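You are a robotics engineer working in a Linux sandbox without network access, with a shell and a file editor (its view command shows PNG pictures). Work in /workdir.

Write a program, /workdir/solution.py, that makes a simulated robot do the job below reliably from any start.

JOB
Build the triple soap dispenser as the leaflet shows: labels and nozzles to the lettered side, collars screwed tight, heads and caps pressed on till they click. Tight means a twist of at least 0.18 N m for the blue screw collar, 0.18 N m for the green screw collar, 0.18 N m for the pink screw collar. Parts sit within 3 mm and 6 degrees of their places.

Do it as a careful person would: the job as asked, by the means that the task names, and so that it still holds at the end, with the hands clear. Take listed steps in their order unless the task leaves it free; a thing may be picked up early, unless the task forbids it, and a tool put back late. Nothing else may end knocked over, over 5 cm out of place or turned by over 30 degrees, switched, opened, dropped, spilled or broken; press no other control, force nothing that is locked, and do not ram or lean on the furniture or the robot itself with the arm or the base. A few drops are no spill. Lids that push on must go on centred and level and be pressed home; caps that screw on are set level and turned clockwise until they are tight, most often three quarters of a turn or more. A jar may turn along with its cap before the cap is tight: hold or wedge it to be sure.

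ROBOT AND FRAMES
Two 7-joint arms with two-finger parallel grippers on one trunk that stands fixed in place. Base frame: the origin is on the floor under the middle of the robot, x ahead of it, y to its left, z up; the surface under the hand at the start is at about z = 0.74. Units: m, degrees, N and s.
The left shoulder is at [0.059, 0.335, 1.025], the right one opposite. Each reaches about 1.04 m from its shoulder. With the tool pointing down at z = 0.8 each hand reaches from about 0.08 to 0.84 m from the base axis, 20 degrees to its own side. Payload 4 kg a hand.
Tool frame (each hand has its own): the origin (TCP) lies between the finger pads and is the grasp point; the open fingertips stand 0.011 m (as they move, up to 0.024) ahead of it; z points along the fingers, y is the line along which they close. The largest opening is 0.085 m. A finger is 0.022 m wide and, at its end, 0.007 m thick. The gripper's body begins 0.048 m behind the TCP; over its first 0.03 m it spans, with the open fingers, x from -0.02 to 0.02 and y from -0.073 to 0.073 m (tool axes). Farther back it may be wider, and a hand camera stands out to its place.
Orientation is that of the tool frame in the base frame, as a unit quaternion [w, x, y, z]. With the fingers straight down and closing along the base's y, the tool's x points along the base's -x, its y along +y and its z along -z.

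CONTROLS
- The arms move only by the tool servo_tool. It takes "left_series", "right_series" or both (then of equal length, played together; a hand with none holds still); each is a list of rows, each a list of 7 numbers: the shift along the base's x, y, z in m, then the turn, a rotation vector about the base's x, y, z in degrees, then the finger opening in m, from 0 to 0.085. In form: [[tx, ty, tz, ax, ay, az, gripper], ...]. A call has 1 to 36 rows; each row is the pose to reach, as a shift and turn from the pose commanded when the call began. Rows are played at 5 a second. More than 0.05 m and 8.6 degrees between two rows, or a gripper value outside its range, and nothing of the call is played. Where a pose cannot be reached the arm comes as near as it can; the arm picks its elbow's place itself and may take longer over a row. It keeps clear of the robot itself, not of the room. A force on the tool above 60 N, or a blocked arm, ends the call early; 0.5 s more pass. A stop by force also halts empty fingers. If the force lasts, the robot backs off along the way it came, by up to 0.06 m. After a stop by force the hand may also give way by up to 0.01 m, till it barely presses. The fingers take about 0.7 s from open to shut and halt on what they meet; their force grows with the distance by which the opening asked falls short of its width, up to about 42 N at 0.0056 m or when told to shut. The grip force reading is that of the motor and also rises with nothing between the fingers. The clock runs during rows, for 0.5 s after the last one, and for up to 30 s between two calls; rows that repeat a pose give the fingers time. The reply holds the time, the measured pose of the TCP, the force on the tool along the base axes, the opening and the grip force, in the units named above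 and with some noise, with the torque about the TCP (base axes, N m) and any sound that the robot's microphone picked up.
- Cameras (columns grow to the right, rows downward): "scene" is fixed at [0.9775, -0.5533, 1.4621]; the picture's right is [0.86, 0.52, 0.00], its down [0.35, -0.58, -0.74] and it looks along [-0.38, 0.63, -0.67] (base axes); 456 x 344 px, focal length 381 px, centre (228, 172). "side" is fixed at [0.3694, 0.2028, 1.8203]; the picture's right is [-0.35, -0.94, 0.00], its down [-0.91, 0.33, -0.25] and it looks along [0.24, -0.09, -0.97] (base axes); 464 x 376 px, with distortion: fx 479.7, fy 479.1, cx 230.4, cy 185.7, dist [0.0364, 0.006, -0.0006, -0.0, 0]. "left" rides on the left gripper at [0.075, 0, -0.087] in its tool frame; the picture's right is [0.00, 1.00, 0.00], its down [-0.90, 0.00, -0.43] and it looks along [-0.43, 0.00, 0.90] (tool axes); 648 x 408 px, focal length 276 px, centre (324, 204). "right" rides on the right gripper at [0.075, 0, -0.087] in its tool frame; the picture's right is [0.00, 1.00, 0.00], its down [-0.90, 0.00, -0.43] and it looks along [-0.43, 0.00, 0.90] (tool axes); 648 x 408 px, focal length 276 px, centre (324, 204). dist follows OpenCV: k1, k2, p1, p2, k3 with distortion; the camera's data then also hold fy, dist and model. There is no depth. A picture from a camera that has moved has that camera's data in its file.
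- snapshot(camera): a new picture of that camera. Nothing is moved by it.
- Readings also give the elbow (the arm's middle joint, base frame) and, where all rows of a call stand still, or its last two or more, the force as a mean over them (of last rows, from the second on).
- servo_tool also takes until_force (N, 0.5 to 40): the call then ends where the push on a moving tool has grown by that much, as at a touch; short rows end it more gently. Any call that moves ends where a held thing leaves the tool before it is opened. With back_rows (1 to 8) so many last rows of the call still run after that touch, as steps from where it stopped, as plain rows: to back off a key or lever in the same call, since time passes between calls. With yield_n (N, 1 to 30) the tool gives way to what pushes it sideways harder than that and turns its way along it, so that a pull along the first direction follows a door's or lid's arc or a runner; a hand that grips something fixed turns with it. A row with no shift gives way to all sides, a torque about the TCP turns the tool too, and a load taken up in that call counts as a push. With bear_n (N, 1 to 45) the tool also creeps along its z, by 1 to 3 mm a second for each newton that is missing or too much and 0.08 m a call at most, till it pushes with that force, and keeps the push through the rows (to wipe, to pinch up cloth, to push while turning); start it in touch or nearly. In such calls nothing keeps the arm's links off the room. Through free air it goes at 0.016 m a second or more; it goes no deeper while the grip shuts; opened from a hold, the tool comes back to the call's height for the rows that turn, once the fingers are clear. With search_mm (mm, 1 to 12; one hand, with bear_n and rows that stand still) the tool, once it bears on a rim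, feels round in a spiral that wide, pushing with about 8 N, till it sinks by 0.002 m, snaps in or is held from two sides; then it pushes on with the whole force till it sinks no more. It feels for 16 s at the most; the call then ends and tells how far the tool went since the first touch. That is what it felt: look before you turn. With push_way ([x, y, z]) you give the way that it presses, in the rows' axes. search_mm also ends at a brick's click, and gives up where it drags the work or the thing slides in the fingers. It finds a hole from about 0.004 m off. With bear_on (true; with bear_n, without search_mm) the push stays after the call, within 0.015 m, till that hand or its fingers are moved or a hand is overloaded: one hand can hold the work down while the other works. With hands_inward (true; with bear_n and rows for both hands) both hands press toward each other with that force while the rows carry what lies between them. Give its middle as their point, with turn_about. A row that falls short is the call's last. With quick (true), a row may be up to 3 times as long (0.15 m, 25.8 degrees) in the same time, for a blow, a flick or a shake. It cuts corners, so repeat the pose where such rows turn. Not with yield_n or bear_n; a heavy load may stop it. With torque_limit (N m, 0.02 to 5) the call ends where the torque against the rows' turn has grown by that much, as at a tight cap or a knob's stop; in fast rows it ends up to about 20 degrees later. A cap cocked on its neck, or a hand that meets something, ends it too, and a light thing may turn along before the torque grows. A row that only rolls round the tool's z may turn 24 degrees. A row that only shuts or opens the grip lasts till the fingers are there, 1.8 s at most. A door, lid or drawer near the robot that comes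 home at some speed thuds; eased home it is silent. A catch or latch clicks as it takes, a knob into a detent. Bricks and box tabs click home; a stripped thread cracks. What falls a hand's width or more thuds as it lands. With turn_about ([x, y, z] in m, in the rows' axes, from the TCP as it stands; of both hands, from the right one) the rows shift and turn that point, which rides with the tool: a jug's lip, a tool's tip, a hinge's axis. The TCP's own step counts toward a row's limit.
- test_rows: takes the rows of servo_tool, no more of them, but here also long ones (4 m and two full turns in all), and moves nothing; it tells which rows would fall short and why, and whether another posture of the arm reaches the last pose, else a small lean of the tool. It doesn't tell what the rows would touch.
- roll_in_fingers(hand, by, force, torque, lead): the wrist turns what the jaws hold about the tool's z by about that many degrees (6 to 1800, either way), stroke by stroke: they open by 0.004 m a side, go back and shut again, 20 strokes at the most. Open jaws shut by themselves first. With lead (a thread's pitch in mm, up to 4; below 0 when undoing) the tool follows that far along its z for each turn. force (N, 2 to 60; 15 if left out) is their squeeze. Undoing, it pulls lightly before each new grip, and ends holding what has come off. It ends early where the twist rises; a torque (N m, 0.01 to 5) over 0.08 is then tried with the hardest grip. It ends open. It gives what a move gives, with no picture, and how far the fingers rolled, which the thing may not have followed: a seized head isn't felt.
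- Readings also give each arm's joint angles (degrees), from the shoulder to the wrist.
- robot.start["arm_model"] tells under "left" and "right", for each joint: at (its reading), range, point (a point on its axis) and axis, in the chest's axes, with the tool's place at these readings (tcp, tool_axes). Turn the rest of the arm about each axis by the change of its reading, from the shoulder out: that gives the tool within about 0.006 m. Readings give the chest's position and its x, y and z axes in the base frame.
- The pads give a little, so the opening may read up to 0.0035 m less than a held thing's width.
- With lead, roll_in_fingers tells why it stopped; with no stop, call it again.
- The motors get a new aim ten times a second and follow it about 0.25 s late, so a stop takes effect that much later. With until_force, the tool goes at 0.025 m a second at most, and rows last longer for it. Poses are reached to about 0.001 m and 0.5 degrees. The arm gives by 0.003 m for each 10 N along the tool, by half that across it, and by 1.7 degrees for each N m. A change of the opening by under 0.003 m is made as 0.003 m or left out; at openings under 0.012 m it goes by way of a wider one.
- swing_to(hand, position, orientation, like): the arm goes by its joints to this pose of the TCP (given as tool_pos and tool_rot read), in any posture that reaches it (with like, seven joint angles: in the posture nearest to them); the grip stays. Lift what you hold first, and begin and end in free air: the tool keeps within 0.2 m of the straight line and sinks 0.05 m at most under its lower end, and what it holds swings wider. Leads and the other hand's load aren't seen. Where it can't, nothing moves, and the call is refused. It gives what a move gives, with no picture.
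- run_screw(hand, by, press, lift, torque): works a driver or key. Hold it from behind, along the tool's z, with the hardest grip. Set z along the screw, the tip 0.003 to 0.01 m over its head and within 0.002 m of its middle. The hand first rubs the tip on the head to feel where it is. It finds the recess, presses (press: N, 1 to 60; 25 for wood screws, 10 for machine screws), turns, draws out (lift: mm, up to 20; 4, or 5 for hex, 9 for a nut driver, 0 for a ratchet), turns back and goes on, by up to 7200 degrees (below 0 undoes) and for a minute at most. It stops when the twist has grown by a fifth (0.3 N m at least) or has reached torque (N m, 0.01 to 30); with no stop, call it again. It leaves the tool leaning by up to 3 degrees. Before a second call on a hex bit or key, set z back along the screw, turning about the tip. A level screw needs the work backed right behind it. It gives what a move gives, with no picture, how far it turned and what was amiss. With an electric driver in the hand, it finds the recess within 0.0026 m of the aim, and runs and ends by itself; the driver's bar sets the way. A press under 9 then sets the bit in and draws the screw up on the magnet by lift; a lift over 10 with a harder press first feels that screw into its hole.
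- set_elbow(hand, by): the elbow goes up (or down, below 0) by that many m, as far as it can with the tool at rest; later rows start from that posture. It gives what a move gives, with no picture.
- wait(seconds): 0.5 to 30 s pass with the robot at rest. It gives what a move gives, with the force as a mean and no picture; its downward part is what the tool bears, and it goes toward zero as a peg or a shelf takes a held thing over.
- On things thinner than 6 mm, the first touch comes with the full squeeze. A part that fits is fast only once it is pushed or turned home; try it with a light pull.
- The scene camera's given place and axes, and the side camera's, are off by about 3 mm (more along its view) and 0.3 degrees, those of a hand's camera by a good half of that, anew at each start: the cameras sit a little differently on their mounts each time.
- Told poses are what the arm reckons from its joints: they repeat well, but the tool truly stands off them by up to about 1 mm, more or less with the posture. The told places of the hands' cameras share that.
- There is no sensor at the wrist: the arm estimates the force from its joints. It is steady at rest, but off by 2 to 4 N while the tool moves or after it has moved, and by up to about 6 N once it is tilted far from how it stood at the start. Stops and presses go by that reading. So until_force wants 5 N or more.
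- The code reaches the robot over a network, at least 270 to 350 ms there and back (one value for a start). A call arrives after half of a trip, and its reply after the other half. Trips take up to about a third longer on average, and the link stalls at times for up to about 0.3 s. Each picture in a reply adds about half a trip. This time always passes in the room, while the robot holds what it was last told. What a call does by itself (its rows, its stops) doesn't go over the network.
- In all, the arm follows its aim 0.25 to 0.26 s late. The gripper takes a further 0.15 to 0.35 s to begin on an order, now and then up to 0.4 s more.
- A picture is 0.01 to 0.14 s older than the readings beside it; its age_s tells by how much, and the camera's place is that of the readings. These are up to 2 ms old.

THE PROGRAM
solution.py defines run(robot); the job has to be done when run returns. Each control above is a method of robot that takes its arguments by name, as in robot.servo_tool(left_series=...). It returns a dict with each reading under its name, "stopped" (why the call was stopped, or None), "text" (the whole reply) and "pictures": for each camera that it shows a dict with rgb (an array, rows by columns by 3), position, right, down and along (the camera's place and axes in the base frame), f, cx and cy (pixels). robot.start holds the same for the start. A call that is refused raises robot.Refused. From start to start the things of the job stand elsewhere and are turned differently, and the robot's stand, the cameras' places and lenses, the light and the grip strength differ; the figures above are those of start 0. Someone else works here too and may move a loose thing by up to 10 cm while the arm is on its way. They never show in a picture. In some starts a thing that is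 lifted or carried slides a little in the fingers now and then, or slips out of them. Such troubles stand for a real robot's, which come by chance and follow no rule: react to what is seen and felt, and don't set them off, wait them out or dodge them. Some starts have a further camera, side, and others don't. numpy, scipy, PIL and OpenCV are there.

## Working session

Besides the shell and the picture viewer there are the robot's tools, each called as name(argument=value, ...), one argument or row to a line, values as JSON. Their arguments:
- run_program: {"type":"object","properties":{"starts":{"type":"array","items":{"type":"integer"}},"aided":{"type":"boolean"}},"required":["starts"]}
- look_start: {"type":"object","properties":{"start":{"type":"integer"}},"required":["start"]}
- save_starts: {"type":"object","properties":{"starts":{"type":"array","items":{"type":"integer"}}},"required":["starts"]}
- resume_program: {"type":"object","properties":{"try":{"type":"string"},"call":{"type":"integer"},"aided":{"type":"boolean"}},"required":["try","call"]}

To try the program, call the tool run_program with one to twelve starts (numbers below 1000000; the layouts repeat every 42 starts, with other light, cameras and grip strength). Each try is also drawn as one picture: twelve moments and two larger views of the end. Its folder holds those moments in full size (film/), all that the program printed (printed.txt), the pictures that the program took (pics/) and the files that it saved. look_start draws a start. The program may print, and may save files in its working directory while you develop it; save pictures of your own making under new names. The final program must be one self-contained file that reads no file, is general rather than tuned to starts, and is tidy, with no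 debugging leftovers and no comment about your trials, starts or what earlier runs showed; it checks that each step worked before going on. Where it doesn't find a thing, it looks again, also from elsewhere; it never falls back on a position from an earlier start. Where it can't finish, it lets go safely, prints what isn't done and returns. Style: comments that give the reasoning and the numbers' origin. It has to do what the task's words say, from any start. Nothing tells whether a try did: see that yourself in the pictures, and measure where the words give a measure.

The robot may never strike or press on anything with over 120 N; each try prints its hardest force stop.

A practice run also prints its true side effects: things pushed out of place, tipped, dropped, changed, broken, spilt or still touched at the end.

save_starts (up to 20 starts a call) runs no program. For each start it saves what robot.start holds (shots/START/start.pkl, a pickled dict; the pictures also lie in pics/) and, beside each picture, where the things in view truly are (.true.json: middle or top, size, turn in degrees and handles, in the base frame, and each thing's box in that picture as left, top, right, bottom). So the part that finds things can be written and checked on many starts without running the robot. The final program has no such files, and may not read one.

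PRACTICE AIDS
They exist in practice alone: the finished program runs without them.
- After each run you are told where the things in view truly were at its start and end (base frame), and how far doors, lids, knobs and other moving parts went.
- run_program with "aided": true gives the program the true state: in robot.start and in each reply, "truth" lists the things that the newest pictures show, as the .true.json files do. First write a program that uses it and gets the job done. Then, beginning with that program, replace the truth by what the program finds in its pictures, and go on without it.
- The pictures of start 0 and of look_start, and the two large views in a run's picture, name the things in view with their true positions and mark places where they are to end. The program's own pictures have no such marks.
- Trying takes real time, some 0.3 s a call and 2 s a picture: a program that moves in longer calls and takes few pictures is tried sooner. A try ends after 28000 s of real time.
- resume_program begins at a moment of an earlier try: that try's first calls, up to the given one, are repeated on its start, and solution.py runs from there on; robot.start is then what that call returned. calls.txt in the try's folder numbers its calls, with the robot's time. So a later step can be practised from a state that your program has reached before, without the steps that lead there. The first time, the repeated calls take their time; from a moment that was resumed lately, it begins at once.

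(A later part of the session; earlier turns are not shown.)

run_program(
  starts=[114,115,116,117,118,119,120,121,122,123],
  aided=true,
)

```text
start 114: the program ran to its end; ended at 2310 s after 1126 calls; force stops 0; side effects: none; picture: runs/027_start114/film.png
truly, at the start (base frame, m): dispenser stand middle [0.534, 0.041, 0.796], turned -26.0 degrees; blue dispenser bottle middle [0.658, 0.379, 0.796], turned 156.0 degrees; pump insert middle [0.718, -0.177, 0.812], turned -96.0 degrees; green dispenser bottle middle [0.564, 0.524, 0.796], turned -94.0 degrees; pump insert middle [0.712, -0.227, 0.812], turned -96.0 degrees; pink dispenser bottle middle [0.468, 0.489, 0.796], turned -56.0 degrees; pump insert middle [0.706, -0.276, 0.812], turned -96.0 degrees; yoke plate middle [0.548, 0.297, 0.758], turned -101.0 degrees; blue screw collar middle [0.742, 0.055, 0.749], turned -12.0 degrees; blue pump head middle [0.485, -0.12, 0.75], turned 92.0 degrees; green screw collar middle [0.802, -0.115, 0.749], turned 95.0 degrees; green pump head middle [0.624, -0.24, 0.75], turned 87.0 degrees; pink screw collar middle [0.668, 0.215, 0.749], turned -54.0 degrees; pink pump head middle [0.587, -0.316, 0.75], turned 78.0 degrees; lock cap middle [0.747, 0.131, 0.749], turned -57.0 degrees; lock cap middle [0.723, 0.258, 0.749], turned -125.0 degrees
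truly, at the end (base frame, m): dispenser stand middle [0.535, 0.041, 0.796], turned -26.0 degrees; blue dispenser bottle middle [0.474, 0.07, 0.804], turned -26.0 degrees; pump insert middle [0.474, 0.07, 0.843], turned -55.0 degrees; green dispenser bottle middle [0.535, 0.041, 0.804], turned -27.0 degrees; pump insert middle [0.535, 0.041, 0.843], turned -56.0 degrees; pink dispenser bottle middle [0.596, 0.011, 0.804], turned -26.0 degrees; pump insert middle [0.596, 0.011, 0.843], turned -40.0 degrees; yoke plate middle [0.535, 0.041, 0.838], turned 153.0 degrees; blue screw collar middle [0.474, 0.07, 0.857], turned 71.0 degrees; blue pump head middle [0.469, 0.059, 0.902], turned -24.0 degrees; green screw collar middle [0.535, 0.041, 0.857], turned 101.0 degrees; green pump head middle [0.529, 0.03, 0.902], turned -26.0 degrees; pink screw collar middle [0.596, 0.011, 0.857], turned -96.0 degrees; pink pump head middle [0.591, 0.0, 0.902], turned -27.0 degrees; lock cap middle [0.432, 0.091, 0.851], turned -70.0 degrees; lock cap middle [0.637, -0.009, 0.851], turned 63.0 degrees
t 2309.9 fitted 15

start 115: the program ran to its end; ended at 1930 s after 917 calls; force stops 0; side effects: none; picture: runs/027_start115/film.png
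truly, at the start (base frame, m): dispenser stand middle [0.517, -0.02, 0.796], turned -79.0 degrees; blue dispenser bottle middle [0.404, 0.004, 0.796], turned 100.0 degrees; pump insert middle [0.562, -0.22, 0.812], turned -80.0 degrees; green dispenser bottle middle [0.641, 0.248, 0.796], turned -110.0 degrees; pump insert middle [0.57, -0.269, 0.812], turned -80.0 degrees; pink dispenser bottle middle [0.306, 0.336, 0.796], turned 143.0 degrees; pump insert middle [0.579, -0.318, 0.812], turned -80.0 degrees; yoke plate middle [0.413, 0.293, 0.758], turned -100.0 degrees; blue screw collar middle [0.302, -0.111, 0.749], turned 41.0 degrees; blue pump head middle [0.324, -0.454, 0.75], turned 23.0 degrees; green screw collar middle [0.433, -0.282, 0.749], turned 146.0 degrees; green pump head middle [0.392, 0.122, 0.75], turned 172.0 degrees; pink screw collar middle [0.625, -0.057, 0.749], turned 179.0 degrees; pink pump head middle [0.362, -0.239, 0.75], turned 117.0 degrees; lock cap middle [0.579, 0.34, 0.749], turned -117.0 degrees; lock cap middle [0.443, 0.456, 0.749], turned 51.0 degrees
truly, at the end (base frame, m): dispenser stand middle [0.516, -0.019, 0.796], turned -78.0 degrees; blue dispenser bottle middle [0.503, 0.048, 0.804], turned -79.0 degrees; pump insert middle [0.502, 0.048, 0.843], turned -50.0 degrees; green dispenser bottle middle [0.517, -0.019, 0.804], turned -78.0 degrees; pump insert middle [0.53, -0.085, 0.843], turned -38.0 degrees; pink dispenser bottle middle [0.53, -0.085, 0.804], turned -80.0 degrees; pump insert middle [0.517, -0.019, 0.843], turned -46.0 degrees; yoke plate middle [0.516, -0.019, 0.838], turned -79.0 degrees; blue screw collar middle [0.503, 0.048, 0.857], turned -94.0 degrees; blue pump head middle [0.491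, 0.046, 0.902], turned -78.0 degrees; green screw collar middle [0.517, -0.019, 0.857], turned 160.0 degrees; green pump head middle [0.505, -0.021, 0.902], turned -79.0 degrees; pink screw collar middle [0.53, -0.085, 0.857], turned -151.0 degrees; pink pump head middle [0.518, -0.088, 0.902], turned -78.0 degrees; lock cap middle [0.494, 0.093, 0.851], turned -151.0 degrees; lock cap middle [0.539, -0.13, 0.851], turned -132.0 degrees
t 1930.0 fitted 15

start 116: the program ran to its end; ended at 1640 s after 1029 calls; force stops 0; side effects: none; picture: runs/027_start116/film.png
truly, at the start (base frame, m): dispenser stand middle [0.542, 0.091, 0.796], turned -83.0 degrees; blue dispenser bottle middle [0.435, 0.085, 0.796], turned -153.0 degrees; pump insert middle [0.615, -0.141, 0.812], turned -103.0 degrees; green dispenser bottle middle [0.563, 0.287, 0.796], turned 170.0 degrees; pump insert middle [0.603, -0.19, 0.812], turned -103.0 degrees; pink dispenser bottle middle [0.3, 0.118, 0.796], turned -31.0 degrees; pump insert middle [0.592, -0.238, 0.812], turned -103.0 degrees; yoke plate middle [0.393, 0.382, 0.758], turned -63.0 degrees; blue screw collar middle [0.648, 0.137, 0.749], turned -57.0 degrees; blue pump head middle [0.378, -0.038, 0.75], turned -166.0 degrees; green screw collar middle [0.28, -0.301, 0.749], turned 96.0 degrees; green pump head middle [0.437, -0.209, 0.75], turned -123.0 degrees; pink screw collar middle [0.567, -0.338, 0.749], turned 11.0 degrees; pink pump head middle [0.289, -0.117, 0.75], turned -150.0 degrees; lock cap middle [0.429, 0.018, 0.749], turned -141.0 degrees; lock cap middle [0.282, 0.336, 0.749], turned -100.0 degrees
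truly, at the end (base frame, m): dispenser stand middle [0.542, 0.091, 0.796], turned -83.0 degrees; blue dispenser bottle middle [0.534, 0.158, 0.804], turned -84.0 degrees; pump insert middle [0.615, -0.141, 0.812], turned -103.0 degrees; green dispenser bottle middle [0.542, 0.091, 0.804], turned -84.0 degrees; pump insert middle [0.603, -0.19, 0.812], turned -103.0 degrees; pink dispenser bottle middle [0.55, 0.023, 0.804], turned -84.0 degrees; pump insert middle [0.592, -0.238, 0.812], turned -103.0 degrees; yoke plate middle [0.543, 0.091, 0.838], turned -83.0 degrees; blue screw collar middle [0.648, 0.137, 0.749], turned -57.0 degrees; blue pump head middle [0.378, -0.038, 0.75], turned -166.0 degrees; green screw collar middle [0.28, -0.301, 0.749], turned 96.0 degrees; green pump head middle [0.437, -0.209, 0.75], turned -123.0 degrees; pink screw collar middle [0.567, -0.338, 0.749], turned 11.0 degrees; pink pump head middle [0.289, -0.117, 0.75], turned -150.0 degrees; lock cap middle [0.44, -0.007, 0.749], turned 97.0 degrees; lock cap middle [0.282, 0.336, 0.749], turned -100.0 degrees
Stopped, because it went wrong too often. Not done: left cap, right cap, blue bottle's insert, green bottle's insert, pink bottle's insert, blue collar, green collar, pink collar, blue head, green head, pink head.
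t 1640.0 fitted 4

start 117: the program ran to its end; ended at 1755 s after 878 calls; force stops 0; side effects: ds head1 on the floor; picture: runs/027_start117/film.png
truly, at the start (base frame, m): dispenser stand middle [0.674, -0.158, 0.796], turned 18.0 degrees; blue dispenser bottle middle [0.517, 0.376, 0.796], turned 147.0 degrees; pump insert middle [0.789, -0.335, 0.812], turned -123.0 degrees; green dispenser bottle middle [0.745, 0.231, 0.796], turned 123.0 degrees; pump insert middle [0.761, -0.377, 0.812], turned -123.0 degrees; pink dispenser bottle middle [0.541, 0.212, 0.796], turned -21.0 degrees; pump insert middle [0.733, -0.418, 0.812], turned -123.0 degrees; yoke plate middle [0.651, 0.224, 0.758], turned -96.0 degrees; blue screw collar middle [0.543, -0.367, 0.749], turned -88.0 degrees; blue pump head middle [0.623, -0.52, 0.75], turned 32.0 degrees; green screw collar middle [0.746, -0.539, 0.749], turned -75.0 degrees; green pump head middle [0.483, -0.082, 0.75], turned 4.0 degrees; pink screw collar middle [0.669, 0.0, 0.749], turned 154.0 degrees; pink pump head middle [0.567, -0.303, 0.75], turned 9.0 degrees; lock cap middle [0.465, 0.112, 0.749], turned 131.0 degrees; lock cap middle [0.517, 0.295, 0.749], turned 126.0 degrees
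truly, at the end (base frame, m): dispenser stand middle [0.674, -0.158, 0.796], turned 18.0 degrees; blue dispenser bottle middle [0.61, -0.179, 0.804], turned 17.0 degrees; pump insert middle [0.675, -0.159, 0.843], turned -106.0 degrees; green dispenser bottle middle [0.674, -0.158, 0.804], turned 16.0 degrees; pump insert middle [0.61, -0.179, 0.843], turned -105.0 degrees; pink dispenser bottle middle [0.739, -0.138, 0.804], turned 16.0 degrees; pump insert middle [0.738, -0.138, 0.843], turned -176.0 degrees; yoke plate middle [0.674, -0.158, 0.838], turned -162.0 degrees; blue screw collar middle [0.61, -0.179, 0.857], turned -41.0 degrees; blue pump head middle [0.614, -0.19, 0.902], turned 24.0 degrees; green screw collar middle [0.674, -0.158, 0.857], turned -44.0 degrees; green pump head middle [0.367, 0.04, 0.01], turned -89.0 degrees; pink screw collar middle [0.739, -0.138, 0.857], turned 128.0 degrees; pink pump head middle [0.567, -0.303, 0.75], turned 9.0 degrees; lock cap middle [0.565, -0.193, 0.851], turned 99.0 degrees; lock cap middle [0.782, -0.123, 0.851], turned 82.0 degrees
Stopped, because the green head is nowhere to be seen. Not done: green head, pink head.
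t 1754.8 fitted 13

start 118: the program ran to its end; ended at 2021 s after 999 calls; force stops 0; side effects: none; picture: runs/027_start118/film.png
truly, at the start (base frame, m): dispenser stand middle [0.619, -0.021, 0.796], turned -93.0 degrees; blue dispenser bottle middle [0.505, 0.095, 0.796], turned 139.0 degrees; pump insert middle [0.74, -0.262, 0.812], turned -101.0 degrees; green dispenser bottle middle [0.742, 0.079, 0.796], turned -39.0 degrees; pump insert middle [0.73, -0.311, 0.812], turned -101.0 degrees; pink dispenser bottle middle [0.711, 0.186, 0.796], turned -108.0 degrees; pump insert middle [0.72, -0.36, 0.812], turned -101.0 degrees; yoke plate middle [0.501, 0.315, 0.758], turned -96.0 degrees; blue screw collar middle [0.448, -0.296, 0.749], turned 99.0 degrees; blue pump head middle [0.409, -0.139, 0.75], turned 42.0 degrees; green screw collar middle [0.513, -0.369, 0.749], turned -98.0 degrees; green pump head middle [0.603, -0.329, 0.75], turned 47.0 degrees; pink screw collar middle [0.526, -0.046, 0.749], turned 136.0 degrees; pink pump head middle [0.398, -0.371, 0.75], turned 63.0 degrees; lock cap middle [0.376, 0.113, 0.749], turned 69.0 degrees; lock cap middle [0.422, 0.202, 0.749], turned 69.0 degrees
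truly, at the end (base frame, m): dispenser stand middle [0.62, -0.021, 0.796], turned -93.0 degrees; blue dispenser bottle middle [0.623, 0.047, 0.804], turned -93.0 degrees; pump insert middle [0.618, -0.088, 0.843], turned -106.0 degrees; green dispenser bottle middle [0.62, -0.021, 0.804], turned -94.0 degrees; pump insert middle [0.623, 0.047, 0.843], turned -63.0 degrees; pink dispenser bottle middle [0.617, -0.088, 0.804], turned -93.0 degrees; pump insert middle [0.62, -0.021, 0.843], turned -80.0 degrees; yoke plate middle [0.62, -0.021, 0.838], turned -93.0 degrees; blue screw collar middle [0.623, 0.047, 0.857], turned 146.0 degrees; blue pump head middle [0.611, 0.048, 0.902], turned -94.0 degrees; green screw collar middle [0.62, -0.021, 0.857], turned -139.0 degrees; green pump head middle [0.608, -0.02, 0.902], turned -94.0 degrees; pink screw collar middle [0.617, -0.088, 0.857], turned 118.0 degrees; pink pump head middle [0.605, -0.087, 0.902], turned -94.0 degrees; lock cap middle [0.614, -0.135, 0.851], turned 136.0 degrees; lock cap middle [0.625, 0.093, 0.851], turned 65.0 degrees
t 2021.1 fitted 15

start 119: the program ran to its end; ended at 529 s after 295 calls; force stops 0; side effects: none; picture: runs/027_start119/film.png
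truly, at the start (base frame, m): dispenser stand middle [0.487, 0.061, 0.796], turned -94.0 degrees; blue dispenser bottle middle [0.625, 0.069, 0.796], turned -54.0 degrees; pump insert middle [0.615, -0.234, 0.812], turned -88.0 degrees; green dispenser bottle middle [0.388, 0.212, 0.796], turned 82.0 degrees; pump insert middle [0.617, -0.284, 0.812], turned -88.0 degrees; pink dispenser bottle middle [0.293, 0.278, 0.796], turned -119.0 degrees; pump insert middle [0.618, -0.334, 0.812], turned -88.0 degrees; yoke plate middle [0.391, 0.385, 0.758], turned -82.0 degrees; blue screw collar middle [0.621, -0.011, 0.749], turned 174.0 degrees; blue pump head middle [0.39, -0.398, 0.75], turned 150.0 degrees; green screw collar middle [0.524, -0.154, 0.749], turned 135.0 degrees; green pump head middle [0.354, -0.029, 0.75], turned -50.0 degrees; pink screw collar middle [0.438, -0.283, 0.749], turned 133.0 degrees; pink pump head middle [0.239, -0.025, 0.75], turned 65.0 degrees; lock cap middle [0.372, 0.032, 0.749], turned 26.0 degrees; lock cap middle [0.281, 0.481, 0.749], turned -89.0 degrees
truly, at the end (base frame, m): dispenser stand middle [0.487, 0.061, 0.796], turned -94.0 degrees; blue dispenser bottle middle [0.493, 0.13, 0.804], turned -95.0 degrees; pump insert middle [0.615, -0.234, 0.812], turned -88.0 degrees; green dispenser bottle middle [0.486, 0.061, 0.804], turned -94.0 degrees; pump insert middle [0.617, -0.284, 0.812], turned -88.0 degrees; pink dispenser bottle middle [0.293, 0.278, 0.796], turned -119.0 degrees; pump insert middle [0.618, -0.334, 0.812], turned -88.0 degrees; yoke plate middle [0.391, 0.385, 0.758], turned -82.0 degrees; blue screw collar middle [0.621, -0.011, 0.749], turned 174.0 degrees; blue pump head middle [0.39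, -0.398, 0.75], turned 150.0 degrees; green screw collar middle [0.524, -0.154, 0.749], turned 135.0 degrees; green pump head middle [0.354, -0.029, 0.75], turned -50.0 degrees; pink screw collar middle [0.438, -0.283, 0.749], turned 133.0 degrees; pink pump head middle [0.239, -0.025, 0.75], turned 65.0 degrees; lock cap middle [0.372, 0.032, 0.749], turned 26.0 degrees; lock cap middle [0.281, 0.481, 0.749], turned -89.0 degrees
Stopped, because it went wrong too often. Not done: pink bottle, yoke, left cap, right cap, blue bottle's insert, green bottle's insert, pink bottle's insert, blue collar, green collar, pink collar, blue head, green head, pink head.
t 529.2 fitted 2

start 120: the program ran to its end; ended at 860 s after 425 calls; force stops 0; side effects: none; picture: runs/027_start120/film.png
truly, at the start (base frame, m): dispenser stand middle [0.616, -0.006, 0.796], turned -97.0 degrees; blue dispenser bottle middle [0.443, 0.084, 0.796], turned -79.0 degrees; pump insert middle [0.6, -0.284, 0.812], turned -64.0 degrees; green dispenser bottle middle [0.656, 0.299, 0.796], turned -69.0 degrees; pump insert middle [0.622, -0.329, 0.812], turned -64.0 degrees; pink dispenser bottle middle [0.754, 0.074, 0.796], turned -115.0 degrees; pump insert middle [0.643, -0.374, 0.812], turned -64.0 degrees; yoke plate middle [0.556, 0.335, 0.758], turned -101.0 degrees; blue screw collar middle [0.734, -0.098, 0.749], turned 139.0 degrees; blue pump head middle [0.432, -0.44, 0.75], turned -118.0 degrees; green screw collar middle [0.46, -0.197, 0.749], turned -72.0 degrees; green pump head middle [0.427, -0.011, 0.75], turned -12.0 degrees; pink screw collar middle [0.767, -0.355, 0.749], turned 119.0 degrees; pink pump head middle [0.512, -0.083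, 0.75], turned 115.0 degrees; lock cap middle [0.511, 0.017, 0.749], turned 124.0 degrees; lock cap middle [0.738, 0.156, 0.749], turned 49.0 degrees
truly, at the end (base frame, m): dispenser stand middle [0.616, -0.006, 0.796], turned -97.0 degrees; blue dispenser bottle middle [0.624, 0.062, 0.804], turned -97.0 degrees; pump insert middle [0.6, -0.284, 0.812], turned -64.0 degrees; green dispenser bottle middle [0.616, -0.007, 0.804], turned -97.0 degrees; pump insert middle [0.622, -0.329, 0.812], turned -64.0 degrees; pink dispenser bottle middle [0.608, -0.074, 0.804], turned -96.0 degrees; pump insert middle [0.643, -0.374, 0.812], turned -64.0 degrees; yoke plate middle [0.616, -0.006, 0.838], turned -97.0 degrees; blue screw collar middle [0.734, -0.098, 0.749], turned 139.0 degrees; blue pump head middle [0.432, -0.44, 0.75], turned -118.0 degrees; green screw collar middle [0.461, -0.197, 0.749], turned -72.0 degrees; green pump head middle [0.427, -0.011, 0.75], turned -12.0 degrees; pink screw collar middle [0.767, -0.355, 0.749], turned 119.0 degrees; pink pump head middle [0.512, -0.083, 0.75], turned 115.0 degrees; lock cap middle [0.467, -0.041, 0.749], turned -95.0 degrees; lock cap middle [0.63, 0.107, 0.851], turned 56.0 degrees
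Stopped, because no grip reaches the cap. Not done: right cap, blue bottle's insert, green bottle's insert, pink bottle's insert, blue collar, green collar, pink collar, blue head, green head, pink head.
t 860.0 fitted 5

start 121: the program ran to its end; ended at 2223 s after 1108 calls; force stops 0; side effects: none; picture: runs/027_start121/film.png
truly, at the start (base frame, m): dispenser stand middle [0.446, -0.052, 0.796], turned -3.0 degrees; blue dispenser bottle middle [0.587, 0.171, 0.796], turned -138.0 degrees; pump insert middle [0.42, -0.227, 0.812], turned -68.0 degrees; green dispenser bottle middle [0.562, 0.341, 0.796], turned 55.0 degrees; pump insert middle [0.438, -0.273, 0.812], turned -68.0 degrees; pink dispenser bottle middle [0.295, 0.141, 0.796], turned 155.0 degrees; pump insert middle [0.457, -0.319, 0.812], turned -68.0 degrees; yoke plate middle [0.481, 0.17, 0.758], turned -88.0 degrees; blue screw collar middle [0.621, -0.252, 0.749], turned -95.0 degrees; blue pump head middle [0.612, -0.154, 0.75], turned 87.0 degrees; green screw collar middle [0.314, -0.329, 0.749], turned -44.0 degrees; green pump head middle [0.31, -0.464, 0.75], turned 49.0 degrees; pink screw collar middle [0.284, -0.251, 0.749], turned -111.0 degrees; pink pump head middle [0.501, -0.444, 0.75], turned -97.0 degrees; lock cap middle [0.401, 0.186, 0.749], turned -12.0 degrees; lock cap middle [0.301, 0.245, 0.749], turned -79.0 degrees
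truly, at the end (base frame, m): dispenser stand middle [0.446, -0.051, 0.796], turned -4.0 degrees; blue dispenser bottle middle [0.378, -0.047, 0.804], turned -5.0 degrees; pump insert middle [0.514, -0.055, 0.843], turned -108.0 degrees; green dispenser bottle middle [0.447, -0.051, 0.804], turned -4.0 degrees; pump insert middle [0.378, -0.047, 0.843], turned -35.0 degrees; pink dispenser bottle middle [0.514, -0.055, 0.804], turned -4.0 degrees; pump insert middle [0.447, -0.051, 0.843], turned -31.0 degrees; yoke plate middle [0.446, -0.051, 0.838], turned 176.0 degrees; blue screw collar middle [0.378, -0.047, 0.857], turned -122.0 degrees; blue pump head middle [0.377, -0.059, 0.902], turned -3.0 degrees; green screw collar middle [0.447, -0.051, 0.857], turned -28.0 degrees; green pump head middle [0.446, -0.063, 0.902], turned -4.0 degrees; pink screw collar middle [0.514, -0.055, 0.857], turned -92.0 degrees; pink pump head middle [0.513, -0.067, 0.902], turned -3.0 degrees; lock cap middle [0.56, -0.058, 0.851], turned 7.0 degrees; lock cap middle [0.332, -0.044, 0.851], turned -97.0 degrees
t 2222.4 fitted 15

start 122: the program ran to its end; ended at 2231 s after 1085 calls; force stops 0; side effects: none; picture: runs/027_start122/film.png
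truly, at the start (base frame, m): dispenser stand middle [0.425, 0.074, 0.796], turned 143.0 degrees; blue dispenser bottle middle [0.671, 0.046, 0.796], turned -105.0 degrees; pump insert middle [0.533, -0.126, 0.812], turned -80.0 degrees; green dispenser bottle middle [0.618, 0.182, 0.796], turned -28.0 degrees; pump insert middle [0.542, -0.175, 0.812], turned -80.0 degrees; pink dispenser bottle middle [0.565, 0.283, 0.796], turned 168.0 degrees; pump insert middle [0.551, -0.224, 0.812], turned -80.0 degrees; yoke plate middle [0.426, 0.375, 0.758], turned -80.0 degrees; blue screw collar middle [0.464, -0.323, 0.749], turned 81.0 degrees; blue pump head middle [0.319, -0.269, 0.75], turned -170.0 degrees; green screw collar middle [0.459, -0.44, 0.749], turned 6.0 degrees; green pump head middle [0.639, -0.066, 0.75], turned -18.0 degrees; pink screw collar middle [0.606, 0.088, 0.749], turned 4.0 degrees; pink pump head middle [0.357, -0.086, 0.75], turned 147.0 degrees; lock cap middle [0.328, 0.224, 0.749], turned -27.0 degrees; lock cap middle [0.519, 0.483, 0.749], turned 136.0 degrees
truly, at the end (base frame, m): dispenser stand middle [0.426, 0.074, 0.796], turned 142.0 degrees; blue dispenser bottle middle [0.48, 0.032, 0.804], turned 142.0 degrees; pump insert middle [0.48, 0.032, 0.843], turned -70.0 degrees; green dispenser bottle middle [0.426, 0.074, 0.804], turned 142.0 degrees; pump insert middle [0.426, 0.074, 0.843], turned -52.0 degrees; pink dispenser bottle middle [0.372, 0.115, 0.804], turned 142.0 degrees; pump insert middle [0.373, 0.115, 0.843], turned 97.0 degrees; yoke plate middle [0.426, 0.074, 0.838], turned -38.0 degrees; blue screw collar middle [0.48, 0.032, 0.857], turned 107.0 degrees; blue pump head middle [0.487, 0.041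, 0.902], turned 142.0 degrees; green screw collar middle [0.426, 0.074, 0.857], turned 63.0 degrees; green pump head middle [0.434, 0.084, 0.902], turned 143.0 degrees; pink screw collar middle [0.372, 0.115, 0.857], turned -16.0 degrees; pink pump head middle [0.379, 0.125, 0.902], turned 143.0 degrees; lock cap middle [0.336, 0.144, 0.851], turned 18.0 degrees; lock cap middle [0.516, 0.004, 0.851], turned 83.0 degrees
t 2230.4 fitted 15

start 123: the program ran to its end; ended at 237 s after 115 calls; force stops 0; side effects: none; picture: runs/027_start123/film.png
truly, at the start (base frame, m): dispenser stand middle [0.512, -0.143, 0.796], turned 89.0 degrees; blue dispenser bottle middle [0.396, -0.024, 0.796], turned 140.0 degrees; pump insert middle [0.58, -0.355, 0.812], turned -113.0 degrees; green dispenser bottle middle [0.6, 0.359, 0.796], turned -90.0 degrees; pump insert middle [0.56, -0.401, 0.812], turned -113.0 degrees; pink dispenser bottle middle [0.629, -0.098, 0.796], turned 138.0 degrees; pump insert middle [0.541, -0.447, 0.812], turned -113.0 degrees; yoke plate middle [0.521, 0.18, 0.758], turned -103.0 degrees; blue screw collar middle [0.403, -0.16, 0.749], turned -88.0 degrees; blue pump head middle [0.696, -0.514, 0.75], turned -73.0 degrees; green screw collar middle [0.522, -0.575, 0.749], turned 28.0 degrees; green pump head middle [0.737, -0.367, 0.75], turned 47.0 degrees; pink screw collar middle [0.408, -0.298, 0.749], turned -21.0 degrees; pink pump head middle [0.656, -0.174, 0.75], turned 26.0 degrees; lock cap middle [0.667, 0.123, 0.749], turned 105.0 degrees; lock cap middle [0.689, 0.18, 0.749], turned -67.0 degrees
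truly, at the end (base frame, m): dispenser stand middle [0.512, -0.143, 0.796], turned 89.0 degrees; blue dispenser bottle middle [0.511, -0.21, 0.804], turned 89.0 degrees; pump insert middle [0.58, -0.355, 0.812], turned -113.0 degrees; green dispenser bottle middle [0.731, 0.37, 0.764], turned -17.0 degrees; pump insert middle [0.56, -0.401, 0.812], turned -113.0 degrees; pink dispenser bottle middle [0.629, -0.098, 0.796], turned 138.0 degrees; pump insert middle [0.541, -0.447, 0.812], turned -113.0 degrees; yoke plate middle [0.521, 0.18, 0.758], turned -103.0 degrees; blue screw collar middle [0.403, -0.16, 0.749], turned -88.0 degrees; blue pump head middle [0.696, -0.514, 0.75], turned -73.0 degrees; green screw collar middle [0.522, -0.575, 0.749], turned 28.0 degrees; green pump head middle [0.737, -0.367, 0.75], turned 47.0 degrees; pink screw collar middle [0.408, -0.298, 0.749], turned -21.0 degrees; pink pump head middle [0.656, -0.174, 0.75], turned 26.0 degrees; lock cap middle [0.667, 0.123, 0.749], turned 105.0 degrees; lock cap middle [0.689, 0.18, 0.749], turned -67.0 degrees
Stopped, because no grip reaches the green bottle. Not done: green bottle, pink bottle, yoke, left cap, right cap, blue bottle's insert, green bottle's insert, pink bottle's insert, blue collar, green collar, pink collar, blue head, green head, pink head.
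t 237.0 fitted 1
```

```bash
cd /workdir && ls && wc -l src/*.py
```

```text
__pycache__
cases.pkl
dev
geo
held.pkl
pics
runs
shots
solution.py
src
src_v1
start0
tools
view
    12 src/a_head.py
    56 src/b_geom.py
   140 src/c_shape.py
   118 src/d_parts.py
   220 src/e_vision.py
   123 src/f_fallen.py
   165 src/f_find.py
   255 src/g_arm.py
   183 src/h_plan.py
   296 src/i_bench.py
   432 src/j_job.py
  2000 total
```

```bash
cd /workdir && cat tools/odd.py && cat tools/build.sh && cat dev/trace.py && cat dev/droptest.py && ls tries 2>/dev/null | tail -30
```

```text
import sys,re,glob
# compact list of unusual events; one line per TAKE
for f in sorted(glob.glob(f'/workdir/runs/{sys.argv[1]}/log.txt')):
    print('==',f.split('/')[-2]); take=''; ev=[]; seen=False; nb=0
    def flush():
        global ev
        m=re.search(r'lean (\d+) (\d+)',take)
        if ev or (m and m.groups()!=('0','0')): print(re.sub(' +',' ',take).replace('TAKE ','').replace('cost ','c').replace('tilt ','t').replace(' lean 0 0','').split(' roll')[0],'|',' '.join(ev)[:330])
        ev=[]
    for l in open(f):
        l=l.rstrip()
        if ' TAKE ' in l: flush(); take=l; seen=False; nb=0; continue
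        if 'PRINT' in l and 'left the tool' not in l and 'is built' not in l: ev.append('['+l.split('PRINT ')[1].replace('Setback: ','')[:70]+']')
        if 'TESTDROP' in l: ev.append('TD')
        m=re.search(r'FOUND (.*) \[.*\] (\d+)',l)
        if m: ev.append('F:'+m.group(1).split()[-1][:3]+m.group(2))
        if ' TOP ' in l: ev.append('TOP'+l.split()[-1]); nb=0
        if ' bear ' in l:
            nb+=1
            if l.split()[2]=='6' and (nb>3 or 'False' in l): ev.append(f'b{nb-1}'+'x'*('False' in l))
        m=re.search(r'TIGHT (\S+)',l)
        if m and not 670<int(m.group(1))<760: ev.append('turn'+m.group(1))
        m=re.search(r'FITTED .* (\S+) \w+$',l)
        if m and abs(float(m.group(1)))>2.5: ev.append('yaw'+m.group(1))
        if 'Error' in l: ev.append(l[:80])
        if '  reply' in l:
            if 'left the tool' in l: ev.append('DROP@'+l.split()[0]+('(thud)' if 'thud' in l else ''))
            elif 'blocked' in l or 'force on the tool was' in l: ev.append('BLOCKED@'+l.split()[0])
            elif 'heard: snap' not in l and 'torque_limit' not in l and 'bear_n' not in l and 'thud' not in l: ev.append(re.sub(' +',' ',l)[:150])
        m=re.search(r'# (\d+) .*true-held \[([^\]]*)\] tilt (\d+) yaw (-?\d+)',l)
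        if m and not seen:
            v=[float(x) for x in m.group(2).split()]
            if max(map(abs,v))>2.9 or int(m.group(3))>2 or abs(int(m.group(4)))>3: ev.append(f'#{m.group(1)}{v}t{m.group(3)}y{m.group(4)}'.replace(' ','')); seen=True
        m=re.search(r'# (\d+) .*true-lying \[([^\]]*)\] tilt (\d+) / (\d+)',l)
        if m:
            v=[float(x) for x in m.group(2).split()]
            if max(map(abs,v))>2.9 or abs(int(m.group(3))-int(m.group(4)))>5: ev.append(f'L#{m.group(1)}{v}t{m.group(3)}'.replace(' ',''))
        m=re.search(r'TOUCH \S+ (-?[\d.]+)',l)
        if m and abs(float(m.group(1)))>1.9: ev.append('T'+m.group(1))
    flush()
#!/bin/bash
# usage: build.sh [extra files appended]
cd /workdir
python3 - "$@" <<'PY'
import sys,glob
parts=[open(f).read().strip('\n') for f in sorted(glob.glob('src/*.py'))+sys.argv[1:]]
open('solution.py','w').write('\n\n\n'.join(parts)+'\n')
PY
python3 -m py_compile solution.py
import pickle, sys, time, traceback
_T={'log':open('log.txt','w'),'n':0,'job':None,'pics':open('views.pkl','wb')}
def log(*a):
    j=_T['job']; t=j.bench.arms[0].readings.get('time_s',0) if j else 0
    _T['log'].write(f"{t:6.0f} "+' '.join(map(str,a))+'\n'); _T['log'].flush()
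_print=print
def print(*a):
    log('PRINT',*a)
    if 'Not done' in a[0]: _print(*a)
_init=Job.__init__
def _newinit(self,robot):
    _init(self,robot); _T['job']=self
Job.__init__=_newinit
def _look(self):
    self.call('wait',seconds=0.5); r=self.robot.snapshot(camera=self.side); p=r['pictures'][self.side]
    self.view=View(p,self); b=_T['job'].bench
    f=sys._getframe(1); tag=f.f_code.co_name
    d={k:v for k,v in p.items() if k!='rgb'}
    d.update(png=cv2.imencode('.png',np.asarray(p['rgb']))[1].tobytes(),tool=self.pose,side=self.side,width=self.width,tag=tag,n=_T['n'],mount=self.mount.copy(),truth=r.get('truth'),
             load=(self.load.name,self.load.colour,self.grip.copy()) if self.load else None,
             parts=[(q.name,q.colour,q.pose.copy(),q in b.fitted) for q in b.standing()])
    pickle.dump(d,_T['pics']); _T['pics'].flush()
    extra=''
    if self.load and r.get('truth'):
        K=self.load.kind; key={BOTTLE:'bottle',YOKE:'yoke p',CAP:'lock',INSERT:'insert',COLLAR:'collar',HEAD:'head'}[K]
        c=carry(self.pose@self.grip,(0,-0.012*(K is HEAD),K.shape.height/2))
        ts=[t for t in r['truth'] if key in t['name']]
        if ts:
            t=min(ts,key=lambda t:length(c-t['centre']))
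            extra=f"true-held {np.round((t['centre']-c)@self.pose[:3,:3]*1e3,1)} tilt {t['tilt']} yaw {wrap(t['yaw']-yaw_of(self.pose@self.grip),K.period) if K.period else 0:.0f}"
    if tag=='take' and r.get('truth'):
        q=f.f_locals['part']; c=carry(q.pose,(0,-0.012*(q.kind is HEAD),q.kind.shape.height/2))
        t=min(r['truth'],key=lambda t:length(c-t['centre']))
        if not q.stands or t['tilt']>1: extra=f"true-lying {np.round((t['centre']-c)*1e3,1)} tilt {t['tilt']} / {lean_of(q.pose):.0f}"
    log('#',_T['n'],self.side,tag,extra); _T['n']+=1
    return self.view
Arm.look=_look
_call=Arm.call
def _newcall(self,control,**a):
    r=_call(self,control,**a)
    odd=[l[:150] for l in r['text'].split('\n') if l and not l.startswith(('left_','right_','chest','time','left joints','right joints','stops so far'))]
    if odd and not('until_force' in a and len(odd)==1 and 'heard' not in odd[0] and 'changed by as much' in odd[0]): log('  reply',control,[k for k in a if 'series' not in k],odd)
    j=r.get(self.side+'_joint angles'); e=r.get(self.side+'_elbow')
    if j and (j[1]<-5 or e[1]>.58): log('  posture',self.side,j,e)
    return r
Arm.call=_newcall
_run=run
def run(robot):
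    t0=time.process_time()
    try: _run(robot)
    except Exception as e: log(traceback.format_exc()); _print('CRASH',repr(e))
    log('END cpu',round(time.process_time()-t0))
    _print('t',_T['job'].bench.arms[0].readings['time_s'],'fitted',len(_T['job'].bench.fitted)-1)
_take=Job.take; _D={}
def _newtake(self,plan):
    _take(self,plan); b,arm,part=self.bench,plan.arm,plan.part
    rng=_D.setdefault('rng',np.random.default_rng(int(b.stand.pose[0,3]*1e6)))
    if part.kind in _D or part.kind not in DROPS or (part.kind not in(YOKE,) and rng.random()<0.4): return
    away=self.aside(self.as_held(arm),0)
    if not away: return
    _D[part.kind]=1
    goal=away.end@away.hold
    b.travel(arm,shifted(goal,z=0.09 if part.kind is not INSERT else 0.04),low=True)
    if part.kind is not YOKE:
        for _ in range(20):
            t=rng.choice([-1,1])*rng.uniform(25,50)+tool_tilt(arm.pose); g=tool_pose(arm.pose[:3,3],tool_yaw(arm.pose),t)
            if abs(t)<50 and arm.reaches(g): arm.move(g,within=.01); break
    arm.set_fingers(part.kind.width+0.02); arm.call('wait',seconds=1); arm.set_fingers(0)
    log('TESTDROP',part.name)
    raise Setback('the held thing left the tool (test)')
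Job.take=_newtake
DROPS=(BOTTLE,YOKE,CAP,INSERT,COLLAR,HEAD)
```

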